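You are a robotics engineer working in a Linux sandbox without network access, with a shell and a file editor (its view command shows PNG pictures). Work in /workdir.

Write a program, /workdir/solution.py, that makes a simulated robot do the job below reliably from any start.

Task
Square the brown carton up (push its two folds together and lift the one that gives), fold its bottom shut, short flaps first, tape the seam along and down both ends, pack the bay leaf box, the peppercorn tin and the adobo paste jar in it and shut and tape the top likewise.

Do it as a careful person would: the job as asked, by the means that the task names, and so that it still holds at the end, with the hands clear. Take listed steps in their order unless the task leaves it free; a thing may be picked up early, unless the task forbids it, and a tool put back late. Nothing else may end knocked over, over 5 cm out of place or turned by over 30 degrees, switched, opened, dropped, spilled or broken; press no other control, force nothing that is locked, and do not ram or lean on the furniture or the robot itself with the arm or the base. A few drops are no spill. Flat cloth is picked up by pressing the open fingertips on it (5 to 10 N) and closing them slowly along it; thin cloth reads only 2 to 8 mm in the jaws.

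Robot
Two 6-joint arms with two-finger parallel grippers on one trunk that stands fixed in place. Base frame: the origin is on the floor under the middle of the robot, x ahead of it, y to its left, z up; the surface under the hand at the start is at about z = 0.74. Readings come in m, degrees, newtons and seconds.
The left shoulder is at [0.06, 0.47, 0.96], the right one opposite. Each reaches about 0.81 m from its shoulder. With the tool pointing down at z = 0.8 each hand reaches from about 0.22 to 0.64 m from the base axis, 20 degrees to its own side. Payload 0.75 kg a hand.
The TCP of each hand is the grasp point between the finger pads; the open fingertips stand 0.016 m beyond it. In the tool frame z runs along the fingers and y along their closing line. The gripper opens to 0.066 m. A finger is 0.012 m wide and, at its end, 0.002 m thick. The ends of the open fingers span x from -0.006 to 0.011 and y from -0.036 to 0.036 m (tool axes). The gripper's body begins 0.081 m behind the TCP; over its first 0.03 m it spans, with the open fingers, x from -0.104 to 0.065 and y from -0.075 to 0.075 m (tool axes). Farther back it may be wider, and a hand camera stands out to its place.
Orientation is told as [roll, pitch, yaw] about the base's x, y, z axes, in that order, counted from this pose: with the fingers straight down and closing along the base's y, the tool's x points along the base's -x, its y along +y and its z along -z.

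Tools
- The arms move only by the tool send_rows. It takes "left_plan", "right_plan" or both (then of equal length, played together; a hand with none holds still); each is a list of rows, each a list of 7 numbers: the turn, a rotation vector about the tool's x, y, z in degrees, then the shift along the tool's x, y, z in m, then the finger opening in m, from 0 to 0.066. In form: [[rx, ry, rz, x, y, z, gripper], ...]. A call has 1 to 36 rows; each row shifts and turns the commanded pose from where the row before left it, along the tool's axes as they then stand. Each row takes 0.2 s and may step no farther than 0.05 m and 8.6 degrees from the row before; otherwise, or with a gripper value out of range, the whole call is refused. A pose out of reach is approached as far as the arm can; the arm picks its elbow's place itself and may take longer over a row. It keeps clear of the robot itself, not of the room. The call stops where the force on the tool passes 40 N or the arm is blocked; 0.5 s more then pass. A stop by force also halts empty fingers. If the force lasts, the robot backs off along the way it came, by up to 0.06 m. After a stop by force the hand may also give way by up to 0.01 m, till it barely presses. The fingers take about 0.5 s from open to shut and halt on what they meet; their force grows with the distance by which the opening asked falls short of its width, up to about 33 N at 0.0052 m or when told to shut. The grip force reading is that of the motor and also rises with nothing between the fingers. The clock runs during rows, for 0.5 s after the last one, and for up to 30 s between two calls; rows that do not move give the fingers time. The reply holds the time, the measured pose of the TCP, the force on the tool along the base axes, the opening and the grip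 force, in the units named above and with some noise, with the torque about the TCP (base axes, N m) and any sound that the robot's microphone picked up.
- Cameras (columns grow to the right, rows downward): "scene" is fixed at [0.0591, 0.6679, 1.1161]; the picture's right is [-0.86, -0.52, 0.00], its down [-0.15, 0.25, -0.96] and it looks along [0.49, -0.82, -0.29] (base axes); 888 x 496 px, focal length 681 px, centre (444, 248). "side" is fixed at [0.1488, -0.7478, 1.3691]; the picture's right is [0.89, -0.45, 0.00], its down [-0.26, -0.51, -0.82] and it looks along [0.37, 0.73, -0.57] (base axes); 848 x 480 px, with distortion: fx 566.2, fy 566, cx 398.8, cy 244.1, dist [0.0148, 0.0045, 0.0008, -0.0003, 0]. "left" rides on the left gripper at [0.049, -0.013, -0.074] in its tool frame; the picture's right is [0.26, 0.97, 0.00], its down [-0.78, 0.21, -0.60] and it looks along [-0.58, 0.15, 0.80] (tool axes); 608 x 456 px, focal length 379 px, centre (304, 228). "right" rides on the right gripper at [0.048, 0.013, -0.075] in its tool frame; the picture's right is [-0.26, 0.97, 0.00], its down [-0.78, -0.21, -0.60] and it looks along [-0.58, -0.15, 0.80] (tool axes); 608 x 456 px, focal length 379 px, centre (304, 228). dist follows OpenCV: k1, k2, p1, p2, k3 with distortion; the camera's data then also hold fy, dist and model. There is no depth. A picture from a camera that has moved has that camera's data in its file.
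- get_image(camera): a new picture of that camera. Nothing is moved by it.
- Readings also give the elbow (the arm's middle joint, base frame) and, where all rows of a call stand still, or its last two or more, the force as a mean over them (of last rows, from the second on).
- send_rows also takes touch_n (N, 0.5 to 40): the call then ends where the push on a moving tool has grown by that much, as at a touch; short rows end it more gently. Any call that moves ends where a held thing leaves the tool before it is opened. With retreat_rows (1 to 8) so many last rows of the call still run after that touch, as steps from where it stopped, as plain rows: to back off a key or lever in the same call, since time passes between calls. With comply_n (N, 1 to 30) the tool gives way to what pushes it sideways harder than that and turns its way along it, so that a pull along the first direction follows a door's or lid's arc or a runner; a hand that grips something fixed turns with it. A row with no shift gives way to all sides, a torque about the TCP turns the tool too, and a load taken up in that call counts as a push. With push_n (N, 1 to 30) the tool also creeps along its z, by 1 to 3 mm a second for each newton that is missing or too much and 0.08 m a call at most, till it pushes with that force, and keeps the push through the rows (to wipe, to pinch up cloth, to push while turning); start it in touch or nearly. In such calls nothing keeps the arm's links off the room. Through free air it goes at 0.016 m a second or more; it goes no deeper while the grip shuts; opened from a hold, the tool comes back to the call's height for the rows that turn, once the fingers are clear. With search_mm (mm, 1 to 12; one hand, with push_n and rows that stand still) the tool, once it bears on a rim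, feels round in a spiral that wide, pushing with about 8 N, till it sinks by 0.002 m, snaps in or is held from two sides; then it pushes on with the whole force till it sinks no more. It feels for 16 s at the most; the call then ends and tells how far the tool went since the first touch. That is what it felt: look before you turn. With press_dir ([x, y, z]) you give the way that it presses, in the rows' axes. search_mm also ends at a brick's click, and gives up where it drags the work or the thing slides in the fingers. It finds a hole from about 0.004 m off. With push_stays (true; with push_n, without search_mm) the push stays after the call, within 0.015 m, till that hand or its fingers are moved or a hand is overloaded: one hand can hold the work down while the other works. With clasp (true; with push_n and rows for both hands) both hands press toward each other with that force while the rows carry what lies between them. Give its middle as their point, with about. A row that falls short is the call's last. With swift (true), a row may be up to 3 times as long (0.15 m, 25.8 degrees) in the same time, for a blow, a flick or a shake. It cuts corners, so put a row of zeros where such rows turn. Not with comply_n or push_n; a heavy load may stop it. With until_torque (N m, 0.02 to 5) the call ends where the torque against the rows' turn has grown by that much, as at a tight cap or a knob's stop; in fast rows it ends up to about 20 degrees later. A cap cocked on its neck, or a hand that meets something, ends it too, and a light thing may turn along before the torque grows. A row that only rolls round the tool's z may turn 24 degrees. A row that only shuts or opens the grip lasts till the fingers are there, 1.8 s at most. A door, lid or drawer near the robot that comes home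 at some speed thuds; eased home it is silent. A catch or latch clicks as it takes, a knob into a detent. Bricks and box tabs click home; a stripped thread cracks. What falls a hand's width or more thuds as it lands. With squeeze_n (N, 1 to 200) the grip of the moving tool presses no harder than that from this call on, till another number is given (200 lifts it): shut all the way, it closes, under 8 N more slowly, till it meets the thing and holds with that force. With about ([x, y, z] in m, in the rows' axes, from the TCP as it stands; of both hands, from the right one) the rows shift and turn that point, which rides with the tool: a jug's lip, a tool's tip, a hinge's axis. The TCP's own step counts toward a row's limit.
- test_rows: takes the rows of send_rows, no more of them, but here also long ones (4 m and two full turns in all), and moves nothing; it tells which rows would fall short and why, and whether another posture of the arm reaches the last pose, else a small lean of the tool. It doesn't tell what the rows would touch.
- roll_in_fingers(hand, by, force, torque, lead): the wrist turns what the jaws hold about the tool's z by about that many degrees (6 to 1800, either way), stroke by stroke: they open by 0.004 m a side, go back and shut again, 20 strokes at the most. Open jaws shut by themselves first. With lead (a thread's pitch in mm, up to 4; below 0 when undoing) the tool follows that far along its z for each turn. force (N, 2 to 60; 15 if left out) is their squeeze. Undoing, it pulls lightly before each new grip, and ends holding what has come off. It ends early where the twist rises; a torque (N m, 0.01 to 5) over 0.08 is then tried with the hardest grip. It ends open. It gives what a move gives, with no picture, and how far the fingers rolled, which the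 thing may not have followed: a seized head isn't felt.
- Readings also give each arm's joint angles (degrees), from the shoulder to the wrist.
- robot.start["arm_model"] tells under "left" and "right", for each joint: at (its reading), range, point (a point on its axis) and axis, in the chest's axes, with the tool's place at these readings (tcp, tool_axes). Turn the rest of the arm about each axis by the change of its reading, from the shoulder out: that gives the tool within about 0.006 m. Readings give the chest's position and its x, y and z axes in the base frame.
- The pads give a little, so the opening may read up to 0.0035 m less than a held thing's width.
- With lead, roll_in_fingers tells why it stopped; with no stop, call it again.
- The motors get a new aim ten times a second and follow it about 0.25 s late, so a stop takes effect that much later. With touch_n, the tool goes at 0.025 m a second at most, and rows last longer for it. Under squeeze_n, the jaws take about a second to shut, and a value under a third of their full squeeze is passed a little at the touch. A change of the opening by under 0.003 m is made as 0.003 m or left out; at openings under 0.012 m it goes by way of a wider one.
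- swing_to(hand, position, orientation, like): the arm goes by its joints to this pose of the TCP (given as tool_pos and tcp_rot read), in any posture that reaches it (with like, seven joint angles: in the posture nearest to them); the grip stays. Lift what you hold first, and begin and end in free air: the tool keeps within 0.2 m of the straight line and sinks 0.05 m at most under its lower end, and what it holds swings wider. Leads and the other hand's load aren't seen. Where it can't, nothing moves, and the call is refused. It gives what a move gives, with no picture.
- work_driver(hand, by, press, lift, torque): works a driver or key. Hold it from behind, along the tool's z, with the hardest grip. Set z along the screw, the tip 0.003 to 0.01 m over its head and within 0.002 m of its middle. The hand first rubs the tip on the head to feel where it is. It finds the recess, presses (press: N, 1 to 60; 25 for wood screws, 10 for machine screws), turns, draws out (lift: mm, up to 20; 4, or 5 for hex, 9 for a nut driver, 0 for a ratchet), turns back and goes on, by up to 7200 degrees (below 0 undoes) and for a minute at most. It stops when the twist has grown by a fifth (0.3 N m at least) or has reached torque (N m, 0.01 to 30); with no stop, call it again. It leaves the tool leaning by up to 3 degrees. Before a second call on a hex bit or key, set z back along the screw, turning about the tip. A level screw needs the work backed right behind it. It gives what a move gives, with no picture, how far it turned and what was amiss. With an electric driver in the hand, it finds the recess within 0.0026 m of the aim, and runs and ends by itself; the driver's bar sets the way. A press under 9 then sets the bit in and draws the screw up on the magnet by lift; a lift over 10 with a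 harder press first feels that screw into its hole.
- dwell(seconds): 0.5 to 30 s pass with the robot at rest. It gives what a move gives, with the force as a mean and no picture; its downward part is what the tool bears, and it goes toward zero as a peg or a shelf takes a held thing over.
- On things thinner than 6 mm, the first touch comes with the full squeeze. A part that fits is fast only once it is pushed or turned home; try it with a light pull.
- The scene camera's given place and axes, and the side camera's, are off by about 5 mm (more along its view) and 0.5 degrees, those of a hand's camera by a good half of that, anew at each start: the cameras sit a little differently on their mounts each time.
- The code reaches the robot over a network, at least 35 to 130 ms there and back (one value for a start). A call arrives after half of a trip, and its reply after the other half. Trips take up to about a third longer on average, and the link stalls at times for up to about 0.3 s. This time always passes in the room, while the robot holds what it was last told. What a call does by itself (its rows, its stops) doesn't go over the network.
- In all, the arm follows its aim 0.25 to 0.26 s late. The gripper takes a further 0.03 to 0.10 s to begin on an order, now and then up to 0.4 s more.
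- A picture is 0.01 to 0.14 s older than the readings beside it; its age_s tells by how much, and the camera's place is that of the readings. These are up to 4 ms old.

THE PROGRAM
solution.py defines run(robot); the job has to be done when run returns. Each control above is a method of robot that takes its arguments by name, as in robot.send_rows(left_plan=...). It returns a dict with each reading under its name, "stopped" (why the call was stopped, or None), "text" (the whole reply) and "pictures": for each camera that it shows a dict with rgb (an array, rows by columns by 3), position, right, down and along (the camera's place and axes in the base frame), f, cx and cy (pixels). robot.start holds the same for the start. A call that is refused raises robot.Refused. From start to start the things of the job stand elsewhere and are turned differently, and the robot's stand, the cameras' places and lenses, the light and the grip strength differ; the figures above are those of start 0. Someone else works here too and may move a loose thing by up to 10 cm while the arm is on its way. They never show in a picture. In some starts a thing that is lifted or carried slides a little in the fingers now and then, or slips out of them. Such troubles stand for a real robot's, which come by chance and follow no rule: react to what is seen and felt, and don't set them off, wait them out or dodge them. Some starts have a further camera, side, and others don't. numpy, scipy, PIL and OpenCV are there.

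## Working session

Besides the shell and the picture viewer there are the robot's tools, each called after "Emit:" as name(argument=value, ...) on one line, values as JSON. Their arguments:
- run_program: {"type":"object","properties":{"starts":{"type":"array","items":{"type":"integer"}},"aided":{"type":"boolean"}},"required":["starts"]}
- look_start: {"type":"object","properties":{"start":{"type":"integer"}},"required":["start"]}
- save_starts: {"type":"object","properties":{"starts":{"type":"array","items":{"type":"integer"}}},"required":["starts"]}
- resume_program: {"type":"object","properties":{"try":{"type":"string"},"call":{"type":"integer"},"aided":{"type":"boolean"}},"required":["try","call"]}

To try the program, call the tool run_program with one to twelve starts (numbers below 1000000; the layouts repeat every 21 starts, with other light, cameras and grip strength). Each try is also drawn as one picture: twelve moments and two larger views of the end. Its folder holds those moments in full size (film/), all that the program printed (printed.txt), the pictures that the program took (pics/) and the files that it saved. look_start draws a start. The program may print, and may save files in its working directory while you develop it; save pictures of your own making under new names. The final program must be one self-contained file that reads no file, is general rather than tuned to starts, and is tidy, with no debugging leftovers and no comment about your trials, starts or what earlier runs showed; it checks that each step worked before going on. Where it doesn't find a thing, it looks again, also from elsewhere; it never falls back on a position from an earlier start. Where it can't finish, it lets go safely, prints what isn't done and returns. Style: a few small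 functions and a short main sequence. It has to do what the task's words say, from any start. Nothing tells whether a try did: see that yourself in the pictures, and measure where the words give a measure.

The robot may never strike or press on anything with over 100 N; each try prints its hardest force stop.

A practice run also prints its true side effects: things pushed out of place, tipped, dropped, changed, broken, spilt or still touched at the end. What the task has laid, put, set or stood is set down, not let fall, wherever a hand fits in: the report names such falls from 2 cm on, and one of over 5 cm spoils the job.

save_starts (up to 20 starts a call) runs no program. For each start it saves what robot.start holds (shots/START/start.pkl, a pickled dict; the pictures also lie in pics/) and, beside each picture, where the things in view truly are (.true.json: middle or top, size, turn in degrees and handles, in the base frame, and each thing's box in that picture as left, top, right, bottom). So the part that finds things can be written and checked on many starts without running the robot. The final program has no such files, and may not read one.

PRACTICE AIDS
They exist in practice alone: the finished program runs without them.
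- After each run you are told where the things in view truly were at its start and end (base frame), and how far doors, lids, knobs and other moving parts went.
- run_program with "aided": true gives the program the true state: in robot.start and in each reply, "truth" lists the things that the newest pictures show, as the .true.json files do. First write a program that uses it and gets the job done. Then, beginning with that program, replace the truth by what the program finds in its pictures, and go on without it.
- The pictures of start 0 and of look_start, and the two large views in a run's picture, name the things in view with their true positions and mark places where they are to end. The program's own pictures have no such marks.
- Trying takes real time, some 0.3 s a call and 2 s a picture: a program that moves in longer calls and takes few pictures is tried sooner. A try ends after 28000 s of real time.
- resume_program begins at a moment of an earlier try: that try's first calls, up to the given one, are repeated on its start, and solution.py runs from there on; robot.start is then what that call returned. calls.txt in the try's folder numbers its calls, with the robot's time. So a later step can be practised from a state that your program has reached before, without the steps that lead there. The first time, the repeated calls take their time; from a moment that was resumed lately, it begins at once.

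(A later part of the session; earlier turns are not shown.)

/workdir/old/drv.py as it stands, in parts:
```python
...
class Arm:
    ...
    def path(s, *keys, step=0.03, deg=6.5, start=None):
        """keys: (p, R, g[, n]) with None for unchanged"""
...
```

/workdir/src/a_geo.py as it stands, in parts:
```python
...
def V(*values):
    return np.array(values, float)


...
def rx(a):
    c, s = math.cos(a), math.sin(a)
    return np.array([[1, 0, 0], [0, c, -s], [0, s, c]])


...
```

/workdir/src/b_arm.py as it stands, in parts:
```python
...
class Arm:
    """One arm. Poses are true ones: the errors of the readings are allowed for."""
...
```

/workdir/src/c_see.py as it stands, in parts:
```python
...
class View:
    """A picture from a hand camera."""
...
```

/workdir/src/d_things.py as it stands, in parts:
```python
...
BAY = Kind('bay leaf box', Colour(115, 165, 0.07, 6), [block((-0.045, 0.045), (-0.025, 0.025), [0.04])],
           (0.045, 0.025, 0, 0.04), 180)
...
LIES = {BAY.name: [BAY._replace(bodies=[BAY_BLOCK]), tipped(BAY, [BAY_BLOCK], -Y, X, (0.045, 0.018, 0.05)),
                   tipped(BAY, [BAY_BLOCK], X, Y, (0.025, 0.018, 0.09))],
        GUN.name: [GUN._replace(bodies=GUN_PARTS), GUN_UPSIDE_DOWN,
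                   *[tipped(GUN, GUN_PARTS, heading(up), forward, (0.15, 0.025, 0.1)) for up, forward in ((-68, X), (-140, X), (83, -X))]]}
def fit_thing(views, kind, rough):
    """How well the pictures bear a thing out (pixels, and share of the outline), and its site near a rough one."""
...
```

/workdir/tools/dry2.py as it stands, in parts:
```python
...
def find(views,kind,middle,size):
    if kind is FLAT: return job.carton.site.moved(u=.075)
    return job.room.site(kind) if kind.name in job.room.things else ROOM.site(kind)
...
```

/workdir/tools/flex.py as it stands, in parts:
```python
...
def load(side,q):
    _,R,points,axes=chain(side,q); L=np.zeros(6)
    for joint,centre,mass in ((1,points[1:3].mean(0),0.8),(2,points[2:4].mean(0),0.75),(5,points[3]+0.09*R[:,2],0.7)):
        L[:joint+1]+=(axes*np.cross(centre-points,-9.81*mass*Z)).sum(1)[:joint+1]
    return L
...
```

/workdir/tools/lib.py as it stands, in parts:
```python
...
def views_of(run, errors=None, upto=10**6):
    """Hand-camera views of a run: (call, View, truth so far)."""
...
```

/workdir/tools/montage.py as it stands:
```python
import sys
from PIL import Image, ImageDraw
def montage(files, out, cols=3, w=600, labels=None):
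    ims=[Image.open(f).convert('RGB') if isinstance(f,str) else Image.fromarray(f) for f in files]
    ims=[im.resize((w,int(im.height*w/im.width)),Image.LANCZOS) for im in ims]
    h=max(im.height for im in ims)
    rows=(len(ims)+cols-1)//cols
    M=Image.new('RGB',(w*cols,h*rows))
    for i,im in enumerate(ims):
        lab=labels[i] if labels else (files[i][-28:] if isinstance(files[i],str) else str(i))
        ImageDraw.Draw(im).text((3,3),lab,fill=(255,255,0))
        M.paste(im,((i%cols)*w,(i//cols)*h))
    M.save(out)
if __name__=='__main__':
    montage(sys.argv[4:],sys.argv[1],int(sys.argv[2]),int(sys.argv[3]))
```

```bash
cd /workdir && awk '/CHECKPOINT stand/{p=1} p' runs/079_start444/log.txt | sed -e 's/ w [0-9.]* b [-0-9/]* t [-0-9/]* [-0-9/]* [-0-9/]*//' | cut -c1-210 | head -90
```

```text
CHECKPOINT stand 335 t=655
    route bay leaf box 10.7 Grasp(side='left', azimuth=-120.71607771302686, tilt=20, along=-0.025, lean=20, veer=12) (array([0.33 , 0.035]), Grasp(side='left', azimuth=-125, tilt=20, along=-0.025, lean=0, veer=
    route peppercorn tin 3.1 Grasp(side='left', azimuth=-39.84227758955389, tilt=5, along=0, lean=0, veer=0) (array([0.33, 0.05]), Grasp(side='left', azimuth=-5, tilt=5, along=0, lean=0, veer=0))
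      saw peppercorn tin [0.506 0.103] -180.0 err [3 0]   share 1.00 views 2 h 0.045 px 3404
      saw peppercorn tin [0.507 0.104] -180.0 err [4 1]   share 1.00 views 1 h 0.045 px 10554
      saw peppercorn tin [0.507 0.104] -180.0 err [4 1]   share 1.00 views 1 h 0.045 px 14701
      miss [ 1.  2. -1.]
[351] gripped t=681 l:e1/3/1 F-4/3/0 o51 r:e-2/-2/-2 F4/-1/1 o66 | 505/106/765 -123/0 in hand 3/-2/11 
[353] lifted t=683 l:e2/3/-1 F1/-0/-7 o51 r:e-2/-2/-2 F3/-0/1 o66 | 505/106/843 -123/0 in hand 3/-3/11 
      kept peppercorn tin 26851 0.04
[359] put t=690 l:e0/-3/1 F-0/0/3 o51 r:e-3/-2/-2 F2/-0/1 o66 | 328/47/763 -88/1 in hand 3/0/12 
[360] let go t=692 l:e-0/-1/1 F0/-0/-6 o66 r:e-3/-2/-2 F3/-1/0 o66 | 327/46/761 -88/0 in hand 11/-4/96 
    route bay leaf box 21.8 Grasp(side='left', azimuth=-120.71607771302686, tilt=30, along=0, lean=20, veer=12) (array([0.39 , 0.005]), Grasp(side='left', azimuth=-125, tilt=30, along=0, lean=0, veer=0))
    route peppercorn tin 0.0 Grasp(side='right', azimuth=np.float64(62.560272051800695), tilt=27, along=0.0, lean=0, veer=0) None
      found peppercorn tin 0.45
      saw peppercorn tin [0.331 0.045] -180.0 err [ 4 -1]   share 0.68 views 2 h 0.045 px -849
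      saw peppercorn tin [0.329 0.043] -180.0 err [ 2 -3]   share 0.63 views 1 h 0.045 px 8211
      saw peppercorn tin [0.33  0.042] -180.0 err [ 3 -4]   share 0.46 views 1 h 0.045 px 8986
      miss [-1. -2.  0.]
[376] gripped t=718 l:e-1/1/1 F3/-1/0 o66 r:e-3/-1/-0 F5/8/-1 o51 | 324/48/761 -89/0 in hand 3/5/15 
[378] lifted t=722 l:e-1/1/1 F2/-1/-0 o66 r:e-4/1/-3 F0/1/-7 o51 | 324/50/958 -88/0 in hand 3/4/15 
      kept peppercorn tin 22498 0.00
[382] in t=730 l:e-1/1/1 F2/-1/0 o66 r:e-0/1/1 F1/0/3 o51 | 460/-245/790 -158/10 in hand 5/1/15 
[383] floor t=731 l:e-1/1/1 F2/-0/-0 o66 r:e1/4/9 F-7/-4/17 o51 | 461/-242/777 -159/9 in hand 6/2/14 
[384] packed t=738 l:e-2/1/1 F1/-1/0 o66 r:e-2/2/-1 F1/0/-6 o62 | 461/-243/768 -159/0 in hand 76/-40/210 
    inside [('bay', 0), ('pep', 1548), ('ado', 0)]
      saw carton [ 0.423 -0.201] -96.6 err [ 6 -1] 0.1   w 89.2 | upr/-97/0.0/5/5/-0/3 0.84 77.3k
CHECKPOINT pack1 389 t=748
    route bay leaf box 9.7 Grasp(side='left', azimuth=-120.71607771302686, tilt=30, along=0, lean=20, veer=12) (array([0.33 , 0.035]), Grasp(side='left', azimuth=-125, tilt=30, along=0, lean=0, veer=0))
    route adobo paste jar 3.1 Grasp(side='left', azimuth=-40.38244294127665, tilt=5, along=0, lean=0, veer=0) (array([0.33, 0.05]), Grasp(side='left', azimuth=-5, tilt=5, along=0, lean=0, veer=0))
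      saw adobo paste jar [0.439 0.148] -180.0 err [2 1]   share 0.82 views 2 h 0.045 px 3820
      saw adobo paste jar [0.439 0.148] -180.0 err [2 1]   share 0.82 views 1 h 0.045 px 16854
      saw adobo paste jar [0.439 0.149] -180.0 err [2 2]   share 0.64 views 1 h 0.045 px 23823
      miss [ 1.  1. -1.]
[401] gripped t=770 l:e-1/-1/-1 F1/-0/4 o51 r:e-1/-0/-1 F5/-1/2 o66 | 436/146/764 -123/0 in hand 2/-2/11 
[403] lifted t=772 l:e-1/-1/-2 F-0/0/-8 o51 r:e-1/-0/-1 F3/-2/1 o66 | 436/146/843 -123/0 in hand 2/-2/11 
      kept adobo paste jar 32982 0.01
[409] put t=778 l:e-1/-0/1 F1/-1/3 o51 r:e-1/-0/-1 F3/-1/1 o66 | 327/49/764 -87/0 in hand 2/-1/11 
[410] let go t=782 l:e-1/-1/2 F0/0/-6 o66 r:e-1/-0/-1 F2/-1/1 o66 | 327/49/761 -87/0 in hand 10/1/96 
    route bay leaf box 20.9 Grasp(side='left', azimuth=-120.71607771302686, tilt=30, along=0, lean=20, veer=12) (array([0.39 , 0.005]), Grasp(side='left', azimuth=-125, tilt=30, along=0, lean=0, veer=0))
    route adobo paste jar 0.0 Grasp(side='right', azimuth=np.float64(62.560272051800695), tilt=27, along=0.0, lean=0, veer=0) None
      found adobo paste jar 0.43
      saw adobo paste jar [0.33  0.046] -180.0 err [ 3 -3]   share 0.49 views 2 h 0.045 px -550
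      saw adobo paste jar [0.329 0.043] -180.0 err [ 2 -6]   share 0.94 views 1 h 0.045 px 15436
      saw adobo paste jar [0.325 0.039] -180.0 err [ -2 -10]   share 0.22 views 1 h 0.045 px 22133
      miss [-2. -3. -3.]
[425] gripped t=806 l:e-1/0/0 F3/-1/1 o66 r:e3/1/0 F-2/-3/4 o52 | 328/49/761 -87/0 in hand 5/6/15 
[427] lifted t=810 l:e-2/0/0 F3/-1/0 o66 r:e2/-2/-4 F1/2/-7 o52 | 328/45/956 -88/0 in hand 5/4/15 
      kept adobo paste jar 37829 0.01
[431] in t=820 l:e-2/0/1 F2/-1/1 o66 r:e1/1/0 F-2/-1/2 o52 | 371/-236/789 23/10 in hand 2/-1/17 
[432] floor t=821 l:e-3/0/0 F3/-1/-0 o66 r:e-0/3/10 F-2/-1/19 o52 | 370/-234/777 23/9 in hand 2/-0/17 
[433] packed t=828 l:e-3/0/1 F1/-1/1 o66 r:e0/1/2 F2/1/-5 o62 | 369/-237/768 25/0 in hand 74/43/214 
    inside [('bay', 0), ('pep', 1522), ('ado', 912)]
      saw carton [ 0.423 -0.201] -96.7 err [ 6 -1] 0.0   w 89.2 | upr/-97/0.0/5/5/-1/3 0.85 77.2k
CHECKPOINT pack2 438 t=836
    route bay leaf box 9.7 Grasp(side='left', azimuth=-120.71607771302686, tilt=30, along=0, lean=20, veer=12) (array([0.33 , 0.035]), Grasp(side='left', azimuth=-125, tilt=30, along=0, lean=0, veer=0))
      saw bay leaf box [0.572 0.062] -119.2 err [2 3] -0.2  share 0.93 views 2 h 0.04 px 8836
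      saw bay leaf box [0.574 0.062] -118.7 err [4 3] 0.3  share 0.73 views 1 h 0.04 px 15239
      saw bay leaf box [0.575 0.062] -119.3 err [5 3] -0.3  share 0.51 views 1 h 0.04 px 29624
      miss [-1.  2. -3.]
[456] gripped t=864 l:e-1/-0/1 F2/-0/8 o58 r:e-2/1/0 F4/-0/-0 o66 | 572/58/762 -117/0 in hand 3/-3/10 
TROUBLE the bay leaf box is not in the fingers @ ['<lambda>', 'pack', 'pack_one', 'pick', 'check_held']
    call 457 stopped in row 6 (left hand): the held thing left the tool; the commanded pose is now the measured one
TROUBLE stopped in row 6 (left hand): the held thing left the tool; the commanded pose is now the measured one @ ['withdraw', 'move']
    inside [('bay', 0), ('pep', 1564), ('ado', 940)]
      saw bay leaf box [0.569 0.07 ] -111.9 err [2 2] 0.1  share 0.53 views 2 h 0.04 px 6795
      saw bay leaf box [0.569 0.07 ] -112.3 err [2 2] -0.3  share 0.40 views 2 h 0.05 px 7645
      saw bay leaf box [0.556 0.083] -95.6 err [-11  15] 16.4  share 0.13 views 2 h 0.09 px 3843
TROUBLE the left hand cannot reach [0.581 0.076 0.857] @ ['withdraw', 'find_lying', 'topple', 'one', 'move', 'steps', 'solve']
    inside [('bay', 0), ('pep', 1562), ('ado', 948)]
      saw bay leaf box [0.57 0.07] -112.5 err [3 2] -0.5  share 0.60 views 2 h 0.04 px 7791
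      saw bay leaf box [0.573 0.069] -112.3 err [6 1] -0.3  share 0.60 views 2 h 0.05 px 9115
      saw bay leaf box [0.561 0.082] -112.5 err [-6 14] -0.5  share 0.22 views 2 h 0.09 px 4973
TROUBLE the left hand cannot reach [0.583 0.076 0.857] @ ['withdraw', 'find_lying', 'topple', 'one', 'move', 'steps', 'solve']
    inside [('bay', 0), ('pep', 1550), ('ado', 939)]
      saw bay leaf box [0.57 0.07] -112.1 err [3 2] -0.1  share 0.59 views 2 h 0.04 px 8014
      saw bay leaf box [0.572 0.07 ] -112.4 err [5 2] -0.4  share 0.60 views 2 h 0.05 px 9249
      saw bay leaf box [0.561 0.082] -112.4 err [-6 14] -0.4  share 0.22 views 2 h 0.09 px 5159
TROUBLE the left hand cannot reach [0.584 0.076 0.857] @ ['withdraw', 'find_lying', 'topple', 'one', 'move', 'steps', 'solve']
    inside [('bay', 0), ('pep', 1567), ('ado', 963)]
      saw bay leaf box [0.57 0.07] -112.3 err [3 2] -0.3  share 0.58 views 2 h 0.04 px 7829
      saw bay leaf box [0.572 0.07 ] -112.5 err [5 2] -0.5  share 0.59 views 2 h 0.05 px 9158
      saw bay leaf box [0.562 0.082] -112.3 err [-5 14] -0.3  share 0.22 views 2 h 0.09 px 5077
TROUBLE the left hand cannot reach [0.584 0.075 0.857] @ ['withdraw', 'find_lying', 'topple', 'one', 'move', 'steps', 'solve']
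    inside [('bay', 0), ('pep', 1576), ('ado', 960)]
      saw bay leaf box [0.57  0.069] -112.2 err [3 1] -0.2  share 0.59 views 2 h 0.04 px 7937
      saw bay leaf box [0.572 0.07 ] -112.4 err [5 2] -0.4  share 0.71 views 2 h 0.05 px 9245
      saw bay leaf box [0.562 0.082] -112.4 err [-5 14] -0.4  share 0.24 views 2 h 0.09 px 5145
TROUBLE the left hand cannot reach [0.583 0.076 0.857] @ ['withdraw', 'find_lying', 'topple', 'one', 'move', 'steps', 'solve']
    inside [('bay', 0), ('pep', 1588), ('ado', 960)]
```

```bash
cd /workdir && ls runs/079_start444/pics/*.png | sed 's/.*\///' | tail -48 | tr '\n' ' '; cat tools/lib.py | head -40
```

```text
434_right.png 436_left.png 437_right.png 440_left.png 442_left.png 445_left.png 447_left.png 450_left.png 452_left.png 462_right.png 464_right.png 467_right.png 469_right.png 475_right.png 477_right.png 485_right.png 487_left.png 488_right.png 491_left.png 493_left.png 496_left.png 498_left.png 512_right.png 514_left.png 516_left.png 521_right.png 523_left.png 525_left.png 531_right.png 533_left.png 535_left.png 540_right.png 542_left.png 544_left.png 550_right.png 552_left.png 554_left.png 559_right.png 561_left.png 563_left.png 568_right.png 571_left.png 573_left.png 577_right.png 579_right.png 582_right.png 584_left.png 586_left.png import sys, pickle, json, glob, time
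sys.path.insert(0,'/workdir/tools')
for _f in sorted(glob.glob('/workdir/src/[a-x]_*.py')): exec(compile(open(_f).read(),_f,'exec'))
np.set_printoptions(precision=4, suppress=True, linewidth=170)
from montage import montage
def layout(s):
    T={}
    for f in glob.glob(f'/workdir/shots/{s}/pics/*.true.json'):
        for t in json.load(open(f))['things']: T[t['name'].replace('brown carton ','')]=t
    i=T['inside']; B=turn(Z,i['yaw']); c=V(*i['top'][:2],TABLE)+B@V(0,0.0447,0)
    return T,c,i['yaw']
def rectify(view,o,ea,eb,ra,rb,res,grid=0.01,gamma=0.7):
    a=np.arange(ra[0],ra[1],res); b=np.arange(rb[1],rb[0],-res); A,B=np.meshgrid(a,b)
    u=view.pixels(o+A[...,None]*ea+B[...,None]*eb).astype(np.float32)
    im=cv2.remap(view.rgb,u[...,0],u[...,1],cv2.INTER_CUBIC); im=(255*(np.clip(im,0,255)/255.)**gamma).astype(np.uint8)
    if grid:
        ov=im.copy()
        for k in range(int(np.ceil(ra[0]/grid)),int(ra[1]/grid)+1):
            x=int(round((k*grid-ra[0])/res)); cv2.line(ov,(x,0),(x,len(b)),(0,255,255) if k%5==0 else (0,90,255),1)
        for k in range(int(np.ceil(rb[0]/grid)),int(rb[1]/grid)+1):
            y=int(round((rb[1]-k*grid)/res)); cv2.line(ov,(0,y),(len(a),y),(0,255,255) if k%5==0 else (0,90,255),1)
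        im=cv2.addWeighted(im,0.7,ov,0.3,0)
        for k in range(int(np.ceil(ra[0]/grid/5)),int(ra[1]/grid/5)+1): cv2.putText(im,str(int(round(k*5000*grid))),(int((k*5*grid-ra[0])/res),12),0,0.45,(255,255,0))
        for k in range(int(np.ceil(rb[0]/grid/5)),int(rb[1]/grid/5)+1): cv2.putText(im,str(int(round(k*5000*grid))),(0,int((rb[1]-k*5*grid)/res)),0,0.45,(255,255,0))
    return im
def loadpic(f):
    p=json.load(open(f.replace('.png','.json'))); p={k:np.array(v) if isinstance(v,list) else v for k,v in p.items()}; p['rgb']=cv2.imread(f)[...,::-1].copy(); return p
class FakeArm:
    def __init__(s,side,pic,errors,opening=OPEN,near=None):
        s.side=side; s.errors=errors; s.opening=opening; place,axes=mount(side)
        R=np.column_stack([pic['right'],pic['down'],pic['along']])@axes.T; U,_,W=np.linalg.svd(R); R=U@W
        s.reading=near if near is not None else inverse(side,pic['position']-R@place,R)
def views_of(run, errors=None, upto=10**6):
    """Hand-camera views of a run: (call, View, truth so far)."""
    d=glob.glob(f'/workdir/runs/{run}')[0]; log=pickle.load(open(d+'/log.pkl','rb')); fs=[f for f in sorted(glob.glob(d+'/pics/*.png'),key=lambda f:int(f.split('/')[-1].split('_')[0])) if '/000_' not in f]
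    n=sum(e['name']=='get_image' for e in log); fs=fs[len(fs)-n:]; k=0; T={}; out=[]
    if errors is None and glob.glob(d+'/ck_*.pkl'): errors={s:a['errors'] for s,a in pickle.load(open(glob.glob(d+'/ck_*.pkl')[0],'rb'))['arms'].items()}
    for e in log:
        for t in e['rep'].get('truth',[]): T[t['name'].replace('brown carton ','')]=dict(t,call=e['call'])
        if e['name']=='get_image':
```

```bash
cd /workdir && P=runs/079_start444/pics; python3 tools/montage.py /tmp/m.png 3 520 $P/491_left.png $P/493_left.png $P/498_left.png $P/514_left.png $P/516_left.png $P/525_left.png
```

```text
(no output)
```

View /tmp/m.png

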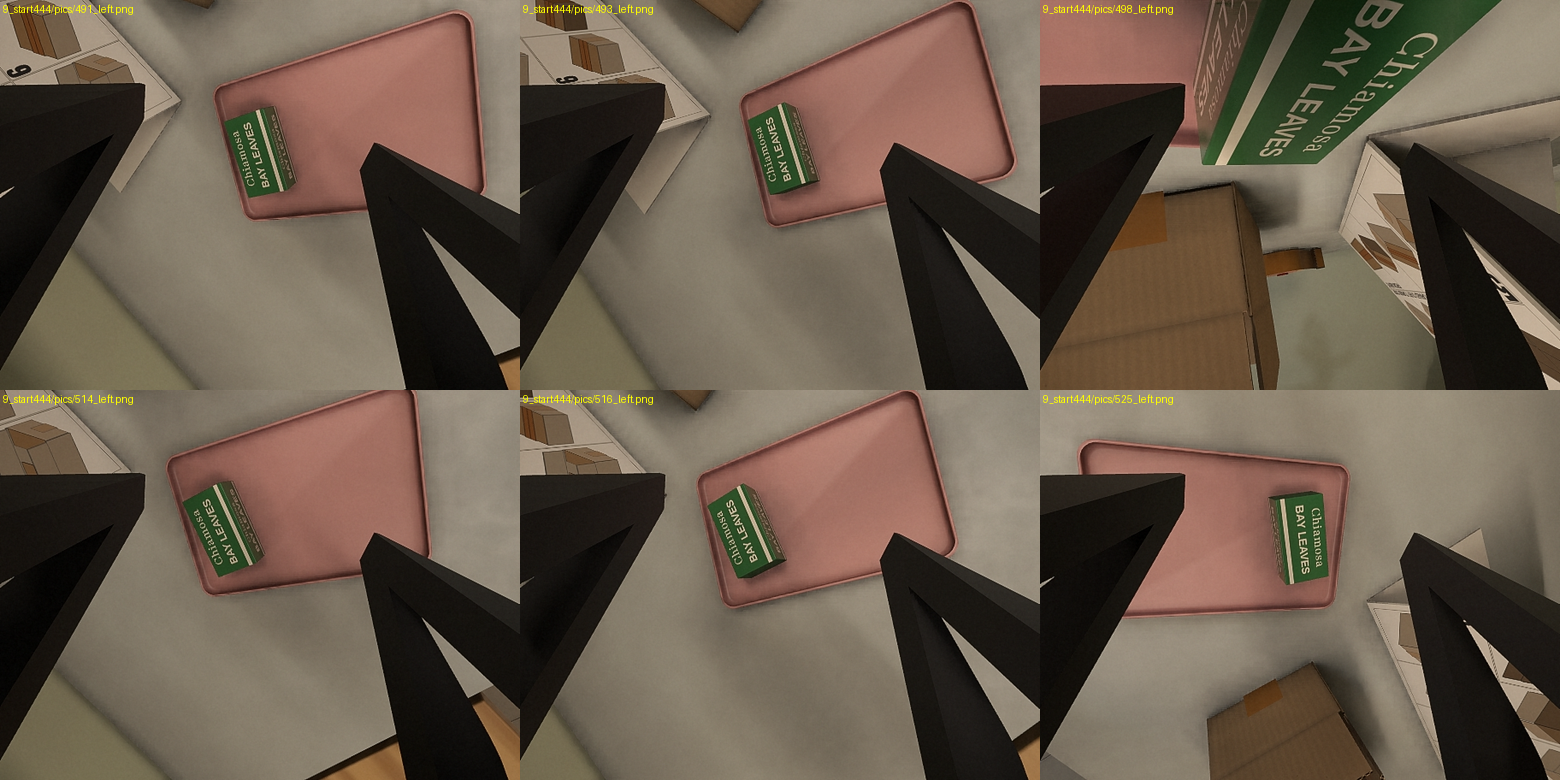

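```bash
cd /workdir && sed -n 40,60p tools/lib.py; cat /tmp/g3.py | head -40; for d in runs/0[67]*; do grep -H -B4 "gripped" $d/log.txt 2>/dev/null | grep -A4 "saw bay.*views 1" | grep gripped | sed -e 's/ w [0-9.]* b [-0-9/]* t [-0-9/]* [-0-9/]* [-0-9/]*//' ; done | awk '{print $1,$4,$6,$7,$9}' | grep -E "o5[4-9]|o6[0-5]|o4[0-7]" | head -30
```

```text
        if e['name']=='get_image':
            side=e['kw']['camera']; f=fs[k]; k+=1
            if side not in('left','right') or e['call']>upto: continue
            assert side in f,(f,side)
            A=Arm.__new__(Arm); A.__dict__.update(e['arms'][side]); A.errors=errors[side] if errors else A.errors
            v=View(A,loadpic(f)); v.file=f; out.append((e['call'],v,dict(T)))
    return out
say=told=show=lambda *a,**k:None; FITS=[]
import sys; sys.path.insert(0,'/workdir/tools')
from lib import *
say=told=lambda *a,**k:None
sets=pickle.load(open('/tmp/gunsets.pkl','rb')); cache={}
lies=LIES[GUN.name]
for st,c0,g in sets:
    if st not in cache: cache={st:views_of('077_start'+st)}
    vs=cache[st]; i=[x[0] for x in vs].index(c0); views=[vs[i][1],vs[i+1][1]]
    p,A=views[1].pose; d=A@rx(math.radians(8))[:,2]; spot=p+d*(0.77-p[2])/d[2]
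    out=[]
    for k,lie in enumerate(lies):
        rough=find(views,lie,spot,0.284)
        if rough:
            px,share,site=fit_thing(views,lie,rough); out.append((px,share,k,site))
    off=np.linalg.norm((spot-g['centre'])[:2])
    if not out: print(st,c0,g['tilt'],'off %.2f'%off,'none'); continue
    px,share,k,site=max(out,key=lambda o:o[0])
    print(st,c0,'t%d'%g['tilt'],'off %.2f'%off,'->',k,'%.2f'%share,((site.place-g['centre'])[:2]*1000).round().astype(int),'%.0f'%((site.yaw-g['yaw']+180)%360-180),' '.join('%d:%.1f'%(o[2],o[0]/1000) for o in out))
runs/070_start360/log.txt:[240] l:e-1/-0/2 o57 r:e-1/-0/-0 o66
runs/072_start381/log.txt:[674] l:e-2/-1/2 o58 r:e-1/-1/3 o66
runs/072_start381/log.txt:[703] l:e-0/-1/2 o56 r:e-0/-1/3 o66
runs/072_start381/log.txt:[752] l:e3/2/-1 o55 r:e-5/2/4 o66
runs/072_start390/log.txt:[694] l:e-1/2/-1 o60 r:e-4/0/-0 o66
runs/079_start444/log.txt:[456] l:e-1/-0/1 o58 r:e-2/1/0 o66
runs/079_start445/log.txt:[390] l:e1/-2/0 o54 r:e-1/-3/-1 o66
```

```bash
cd /workdir && for d in runs/07[0-9]*; do awk -v d=${d#runs/} '/route bay/{r=$0} /saw bay.*views 1/{b=1} /saw (pep|ado)/{b=0} /gripped/&&b{ match(r,/Grasp\([^)]*\)?[^)]*\)/); g=substr(r,RSTART,RLENGTH); gsub(/np.float64|Grasp|side=|azimuth=/,"",g); printf "%s %s | l%s r%s |", d, g, $6, $9; getline; print substr($0,1,60); b=0}' $d/log.txt; done | sed -e 's/\(\.[0-9]\)[0-9]\{5,\}/\1/' | grep -v "lean=0, veer=0" | cut -c1-190
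```

```text
070_start358 ('left', 17.8, tilt=30, along=-0.025, lean=-7, veer=0) (array([0.33 , 0.065]) | lo51 ro66 |[138] lifted t=247 l:e-1/-1/-2 F2/-1/-7 o51 r:e1/-2/-1 F3/0/
070_start360 ('left', -120.5, tilt=30, along=0, lean=20, veer=12) (array([0.33 , 0.035]) | lo57 ro66 |    call 241 stopped in row 5 (left hand): the held thing le
070_start360 ('left', -110.5, tilt=40, along=-0.025, lean=14, veer=12) (array([0.33 , 0.035]) | lo50 ro66 |[263] lifted t=458 l:e1/2/-2 F10/-5/-6 o50 r:e-0/1/-1 F4/-2/
072_start378 ('left', -110.8, tilt=5, along=0, lean=14, veer=0) (array([0.33 , 0.065]) | lo53 ro66 |[633] lifted t=1019 l:e-0/2/-5 F5/-3/-6 o53 r:e1/-3/-0 F4/-1
072_start381 ('left', -120.5, tilt=30, along=0, lean=20, veer=12) (array([0.33 , 0.035]) | lo58 ro66 |TROUBLE the bay leaf box is not in the fingers @ ['<lambda>'
072_start381 ('left', -119.8, tilt=30, along=0, lean=20, veer=12) (array([0.33 , 0.035]) | lo56 ro66 |[704] lifted t=1226 l:e-3/3/-13 F7/-4/-6 o54 r:e-0/-1/3 F4/-
072_start381 ('left', -109.2, tilt=40, along=-0.025, lean=14, veer=12) (array([0.33 , 0.035]) | lo55 ro66 |[753] lifted t=1309 l:e2/2/-6 F-0/-1/-7 o52 r:e-5/2/4 F3/-1/
072_start390 ('left', -158.3, tilt=5, along=-0.025, lean=20, veer=12) (array([0.33, 0.02]) | lo60 ro66 |TROUBLE the bay leaf box is not in the fingers @ ['<lambda>'
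072_start397 ('left', -72.0, tilt=48, along=-0.025, lean=0, veer=12) (array([0.33 , 0.065]) | lo51 ro66 |[649] lifted t=1176 l:e-2/0/-5 F9/-3/-7 o51 r:e-2/-0/3 F4/0/
072_start397 ('left', -131.9, tilt=20, along=0, lean=7, veer=0) (array([0.33 , 0.065]) | lo50 ro66 |[699] lifted t=1263 l:e1/2/-1 F0/0/-7 o50 r:e0/0/3 F3/-0/1 o
073_start399  | lo52 ro66 |[136] lifted t=201 l:e1/2/-1 F2/-0/-7 o52 r:e-0/2/-3 F3/-2/0
073_start400  | lo50 ro66 |[122] lifted t=207 l:e-3/-0/-3 F1/-2/-6 o50 r:e1/0/-2 F3/-2/
073_start401  | lo49 ro66 |[126] lifted t=176 l:e0/-1/-1 F2/-1/-6 o49 r:e-1/-2/-5 F4/-1
073_start401  | lo66 ro50 |[149] lifted t=213 l:e-4/-1/1 F3/-1/0 o66 r:e-1/-1/-2 F1/1/-
073_start402  | lo66 ro51 |[117] lifted t=192 l:e-2/1/-0 F3/0/1 o66 r:e1/-1/-4 F2/2/-7 
073_start403  | lo66 ro49 |[140] lifted t=229 l:e-2/2/-2 F1/-0/0 o66 r:e-1/-0/-3 F1/2/-
073_start404  | lo49 ro66 |[124] lifted t=188 l:e-0/1/-0 F-0/0/-7 o49 r:e1/2/-3 F4/-1/1
073_start404  | lo66 ro50 |[151] lifted t=228 l:e-4/0/1 F2/-1/-0 o66 r:e-1/-1/1 F0/-0/-
073_start405  | lo49 ro66 |[123] lifted t=175 l:e2/0/-0 F0/-0/-6 o49 r:e3/-0/-3 F4/-2/1
073_start406  | lo49 ro66 |[119] lifted t=186 l:e-2/2/-2 F1/-1/-6 o49 r:e-2/1/1 F4/-1/2
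073_start407  | lo49 ro66 |[148] lifted t=208 l:e-2/-1/-2 F0/1/-7 o49 r:e0/2/-1 F3/-1/-
073_start408  | lo49 ro66 |[127] lifted t=194 l:e4/2/-1 F1/-2/-7 o49 r:e0/-4/-6 F2/-2/1
073_start409  | lo49 ro66 |[125] lifted t=205 l:e-2/-2/1 F2/-1/-6 o49 r:e-1/-2/-3 F3/-2
073_start410  | lo49 ro66 |[139] lifted t=224 l:e-0/-2/2 F3/-1/-6 o49 r:e-2/1/0 F4/-1/1
073_start410  | lo66 ro50 |[165] lifted t=268 l:e-4/-1/0 F2/0/-1 o66 r:e-3/-1/-2 F2/2/-
074_start421 ('left', 17.9, tilt=30, along=-0.025, lean=-7, veer=0) (array([0.33 , 0.065]) | lo50 ro66 |[382] lifted t=742 l:e-2/-1/-1 F-0/0/-6 o50 r:e-3/-3/-2 F2/-
079_start441 ('left', -110.9, tilt=5, along=0, lean=14, veer=0) (array([0.33 , 0.065]) | lo53 ro66 |[397] lifted t=710 l:e0/1/-3 F6/-4/-6 o53 r:e-1/0/-2 F3/-1/1
079_start442 ('left', 17.7, tilt=30, along=-0.025, lean=-7, veer=0) (array([0.33 , 0.065]) | lo51 ro66 |[399] lifted t=740 l:e-3/-1/-3 F1/-1/-6 o50 r:e-6/-3/2 F2/-1
079_start444 ('left', -120.7, tilt=30, along=0, lean=20, veer=12) (array([0.33 , 0.035]) | lo58 ro66 |TROUBLE the bay leaf box is not in the fingers @ ['<lambda>'
079_start445 ('left', 31.6, tilt=20, along=-0.025, lean=-14, veer=0) (array([0.33 , 0.065]) | lo54 ro66 |[392] lifted t=777 l:e-1/-1/-1 F0/-2/-6 o52 r:e-1/-3/-1 F2/-
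079_start445 ('left', 37.7, tilt=5, along=0, lean=-7, veer=0) (array([0.33 , 0.065]) | lo50 ro66 |[427] lifted t=836 l:e-1/1/-2 F1/-1/-7 o49 r:e0/-2/-3 F3/-1/awk: fatal: cannot open file `runs/071_start341/log.txt' for reading: No such file or directory
awk: fatal: cannot open file `runs/071_start343/log.txt' for reading: No such file or directory
```

```bash
cd /workdir && cat > /tmp/b1.py <<'EOF'
import sys; sys.path.insert(0,'/workdir/tools')
from lib import *
import os
out=[]
for d in sorted(glob.glob('/workdir/runs/07[49]_start*')):
    run=os.path.basename(d)
    try: vs=views_of(run)
    except Exception as e: print(run,'skip',repr(e)[:80]); continue
    fin={v.arm.side:(v.arm.errors,v.arm.grey) for c,v,T in vs}
    for (c0,a,_),(c1,b,T) in zip(vs,vs[1:]):
        t=T.get('bay leaf box')
        if not t or a.arm.side!=b.arm.side or c1-c0>3 or c0<24 or t['call']<c0: continue
        ok=True
        for v in (a,b):
            p,A=v.pose; dd=A@rx(math.radians(8))[:,2]; spot=p+dd*(0.77-p[2])/dd[2]
            ok&=p[2]>1.0 and np.linalg.norm((spot-t['centre'])[:2])<0.045
        if ok:
            for v in (a,b): v.rgb=v.rgb.astype(np.float16); v.hidden=v.hidden.astype(np.uint8)
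            out.append((run,c0,[dict(v.__dict__,arm=dict(v.arm.__dict__)) for v in (a,b)],t))
    del vs
pickle.dump(out,open('/tmp/baysets.pkl','wb'))
print(len(out), [(r[4:],c,t['tilt'],t['centre'][2]) for r,c,_,t in out if t['tilt']>10])
EOF
python3 /tmp/b1.py; ./lq 079 'TROUBLE|gripped|lifted t|kept|saw bay' 170 400 | awk '/== 445/{p=1} /== 446/{p=0} /== 450/{p=1} /== 451/{p=0} p' | grep -v "in hand -\?[0-9]*/[-0-9]*/[4-9][0-9]" | grep -B3 -A6 TROUBLE | sed -e 's/ w [0-9.]* [-0-9/]* [-0-9/]*//' | cut -c1-150
```

```text
84 []
[390] gripped t=774 l:e1/-2/0 F-3/4/2 o54 r:e-1/-3/-1 F2/-1/0 o66 | 548/72/762 -145/0 in hand -27/3/19 
[392] lifted t=777 l:e-1/-1/-1 F0/-2/-6 o52 r:e-1/-3/-1 F2/-1/1 o66 | 547/72/840 -146/2 in hand -26/2/20 
      kept bay leaf box 27894 0.03
TROUBLE stopped in row 7 (left hand): the held thing left the tool; the commanded pose is now the measured one @ ['<lambda>', 'pack', 'pack_one', 'put
      saw bay leaf box [0.432 0.034] -143.6 err [ 0 -6] -3.6  share 0.77 views 2 h 0.04 px 10987
      saw bay leaf box [0.43  0.033] -143.5 err [-2 -7] -3.5  share 0.60 views 2 h 0.05 px 10439
      saw bay leaf box [0.407 0.039] -142.9 err [-25  -1] -2.9  share 0.28 views 2 h 0.09 px 7004
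      saw bay leaf box [0.431 0.035] -142.3 err [-1 -5] -2.3  share 0.98 views 2 h 0.04 px 12584
      saw bay leaf box [0.434 0.034] -142.4 err [ 2 -6] -2.4  share 0.54 views 2 h 0.05 px 10506
      saw bay leaf box [0.423 0.04 ] -140.4 err [-9  0] -0.4  share 0.54 views 2 h 0.09 px 8940
--
[425] gripped t=833 l:e0/1/3 F1/-2/0 o50 r:e0/-2/-3 F4/-1/0 o66 | 432/40/767 -141/10 in hand 4/-0/6 
[427] lifted t=836 l:e-1/1/-2 F1/-1/-7 o49 r:e0/-2/-3 F3/-1/1 o66 | 433/40/818 -141/11 in hand 5/2/31 
      kept bay leaf box 75928 0.38
TROUBLE the bay leaf box has slid in the fingers @ ['<lambda>', 'pack', 'pack_one', 'pick']
      saw bay leaf box [0.42  0.031] -138.3 err [-7 -3] 2.7  share 0.75 views 2 h 0.04 px 6816
      saw bay leaf box [0.434 0.042] -138.9 err [7 8] 2.1  share 0.55 views 1 h 0.04 px 22854
TROUBLE the bay leaf box has moved @ ['<lambda>', 'pack', 'pack_one', 'pick', 'hover_over']
      saw bay leaf box [0.419 0.032] -139.0 err [-8 -2] 2.0  share 0.64 views 2 h 0.04 px 6238
      saw bay leaf box [0.431 0.04 ] -139.1 err [4 6] 1.9  share 0.61 views 1 h 0.04 px 24445
      saw bay leaf box [0.419 0.031] -139.4 err [-8 -3] 1.6  share 0.35 views 1 h 0.04 px 39281
[465] gripped t=906 l:e-1/2/-7 F3/-1/1 o66 r:e0/-2/-3 F-0/1/3 o49 | 426/35/766 -140/9 in hand 11/-1/-3 
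[467] lifted t=910 l:e-1/3/-7 F3/-0/1 o66 r:e1/-1/-0 F1/3/-6 o49 | 427/35/968 -141/10 in hand 12/-2/-3 
      kept bay leaf box 38923 0.03
--
[466] gripped t=833 l:e0/-2/1 F-10/9/2 o51 r:e-5/3/2 F3/-1/1 o66 | 526/48/765 107/0 in hand 6/-2/10 
[468] lifted t=836 l:e-3/-2/-3 F3/-1/-8 o51 r:e-5/3/3 F3/0/2 o66 | 524/49/840 107/0 in hand 6/-1/11 
      kept peppercorn tin 29931 0.05
TROUBLE stopped in row 6 (left hand): the held thing left the tool; the commanded pose is now the measured one @ ['<lambda>', 'pack', 'pack_one', 'put
[498] gripped t=882 l:e-2/2/-2 F4/-1/1 o66 r:e2/2/2 F-2/-2/3 o51 | 457/39/765 158/0 in hand 12/-3/8 
[500] lifted t=886 l:e-2/2/-2 F3/-1/1 o66 r:e2/-4/-3 F2/2/-7 o51 | 456/34/959 158/1 in hand 12/-2/9 
      kept peppercorn tin 34019 0.07
[531] gripped t=940 l:e-0/-1/-1 F-5/4/4 o51 r:e-2/1/3 F3/-0/1 o66 | 604/72/765 106/0 in hand 8/-2/7 
[533] lifted t=942 l:e-1/-2/-6 F2/-2/-9 o51 r:e-2/1/3 F2/-1/0 o66 | 603/72/839 106/0 in hand 8/-1/7 
      kept adobo paste jar 13804 0.00
```

```bash
cd /workdir && cat > /tmp/b2.py <<'EOF'
import sys; sys.path.insert(0,'/workdir/tools')
from lib import *
lies=[BAY]+LIES[BAY.name]
import collections; C=collections.Counter()
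for run,c0,vs,t in pickle.load(open('/tmp/baysets.pkl','rb')):
    views=[]
    for d in vs:
        v=View.__new__(View); v.__dict__.update(d); A=Arm.__new__(Arm); A.__dict__.update(d['arm']); v.arm=A; v.rgb=v.rgb.astype(np.float32); v.hidden=v.hidden.astype(np.float32); views.append(v)
    out=[]
    for k,lie in enumerate(lies):
        rough=find(views,lie,V(*t['centre']),0.205)
        if rough: px,share,site=fit_thing(views,lie,rough); out.append((px,share,k))
    if not out: continue
    a=max(o for o in out if o[2]>0)[2]; b=max(out,key=lambda o:o[0]*o[1])[2]
    C[a,b]+=1
    m=max([o[0]*o[1] for o in out if o[2]>1],default=0)/max([o[0]*o[1] for o in out if o[2]<2],default=1)
    if a>1 or b>1 or m>0.75: print(run,c0,t['tilt'],a,b,'%.2f'%m,' '.join('%d:%.1f/%.2f'%(o[2],o[0]/1000,o[1]) for o in out))
print(C)
EOF
python3 /tmp/b2.py > /tmp/b2.txt 2>&1 & sed -i 's/px,share,k,site=max(out,key=lambda o:o\[0\])/px,share,k,site=max(out,key=lambda o:o[0]); k2=max(out,key=lambda o:o[0]*o[1])[2]; k="%d%s"%(k," DIFF%d"%k2 if k2!=k else "")/; s/o\[2\],o\[0\]\/1000) for/o[2],o[0]\/1000)+"\/%.2f"%o[1] for/' /tmp/g3.py; python3 /tmp/g3.py > /tmp/g3.txt 2>&1; wait; cat /tmp/b2.txt; wc -l /tmp/g3.txt; grep -E "DIFF|Error" /tmp/g3.txt
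```

```text
074_start413 35 0 2 0 0.57 0:7.7/0.93 1:7.0/0.62 2:7.1/0.58 3:4.2/0.15
074_start413 405 0 2 0 0.83 0:7.5/0.78 1:6.7/0.67 2:7.6/0.63 3:5.0/0.43
074_start413 421 0 2 0 0.64 0:8.0/0.78 1:7.2/0.63 2:7.9/0.51 3:4.7/0.32
074_start413 424 0 2 0 0.62 0:7.9/0.79 1:7.1/0.61 2:7.9/0.49 3:5.2/0.42
074_start414 35 0 2 0 0.52 0:9.1/0.71 1:8.0/0.54 2:8.0/0.42 3:5.7/0.39
074_start415 37 0 2 0 0.58 0:9.7/0.98 1:8.1/0.58 2:8.9/0.62 3:5.7/0.25
074_start415 378 0 2 0 0.58 0:10.4/0.98 1:9.1/0.57 2:9.4/0.63 3:6.7/0.24
074_start419 35 0 2 0 0.62 0:8.5/0.91 1:6.8/0.61 2:7.7/0.62 3:4.3/0.24
074_start419 344 0 2 0 0.58 0:8.5/0.90 1:6.6/0.62 2:7.5/0.58 3:4.1/0.26
074_start419 360 0 2 0 0.52 0:8.3/0.90 1:6.5/0.54 2:7.5/0.53 3:4.0/0.21
074_start419 376 0 2 0 0.59 0:8.3/0.90 1:6.6/0.54 2:7.5/0.59 3:4.0/0.25
074_start419 392 0 2 0 0.59 0:8.3/0.91 1:6.6/0.54 2:7.6/0.59 3:4.0/0.25
074_start419 408 0 2 0 0.57 0:8.4/0.92 1:6.6/0.52 2:7.5/0.58 3:4.1/0.19
074_start420 35 0 2 0 0.68 0:9.1/0.93 1:7.4/0.63 2:8.6/0.66 3:4.9/0.22
074_start421 35 0 2 0 0.63 0:9.6/0.90 1:8.3/0.57 2:8.8/0.62 3:5.7/0.29
074_start421 369 0 2 0 0.65 0:9.6/0.91 1:8.2/0.56 2:8.7/0.65 3:5.8/0.30
079_start441 35 0 2 0 0.72 0:9.3/0.93 1:7.6/0.62 2:8.9/0.70 3:5.2/0.26
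079_start441 383 0 2 0 0.65 0:9.3/0.91 1:7.5/0.40 2:8.8/0.63 3:4.9/0.32
079_start442 35 0 2 0 0.65 0:9.6/0.91 1:8.3/0.61 2:8.8/0.64 3:5.9/0.27
079_start442 385 0 2 0 0.69 0:9.5/0.85 1:8.2/0.60 2:8.7/0.64 3:5.8/0.25
079_start444 35 0 2 0 0.48 0:9.3/0.95 1:7.2/0.58 2:8.3/0.51 3:4.3/0.13
079_start444 441 0 2 0 0.34 0:8.8/0.93 1:6.4/0.33 2:7.2/0.39 3:3.6/0.13
079_start444 463 0 2 0 0.33 0:9.2/0.88 1:6.8/0.54 2:7.5/0.36 3:3.9/0.13
079_start444 472 0 2 0 0.66 0:9.7/0.86 1:7.8/0.59 2:9.1/0.61 3:5.0/0.22
079_start444 481 0 2 0 0.62 0:9.8/0.90 1:8.0/0.35 2:9.2/0.59 3:5.2/0.22
079_start444 490 0 2 0 0.65 0:9.8/0.89 1:7.8/0.58 2:9.1/0.62 3:5.1/0.22
079_start444 499 0 2 0 0.74 0:9.8/0.90 1:7.9/0.60 2:9.2/0.70 3:5.1/0.23
079_start444 508 0 2 0 0.70 0:9.7/0.88 1:8.0/0.40 2:9.2/0.65 3:5.1/0.23
079_start444 517 0 2 0 0.54 0:9.2/0.78 1:7.1/0.57 2:8.2/0.46 3:4.2/0.11
079_start444 530 0 2 0 0.35 0:8.9/0.88 1:6.5/0.37 2:7.3/0.38 3:3.7/0.13
079_start445 35 0 2 0 0.61 0:9.9/0.93 1:8.1/0.56 2:9.1/0.61 3:5.2/0.16
079_start445 380 0 2 0 0.61 0:9.9/0.94 1:8.0/0.56 2:9.1/0.62 3:5.3/0.25
Counter({(1, 0): 33, (2, 0): 32, (1, 1): 19})
59 /tmp/g3.txt
```

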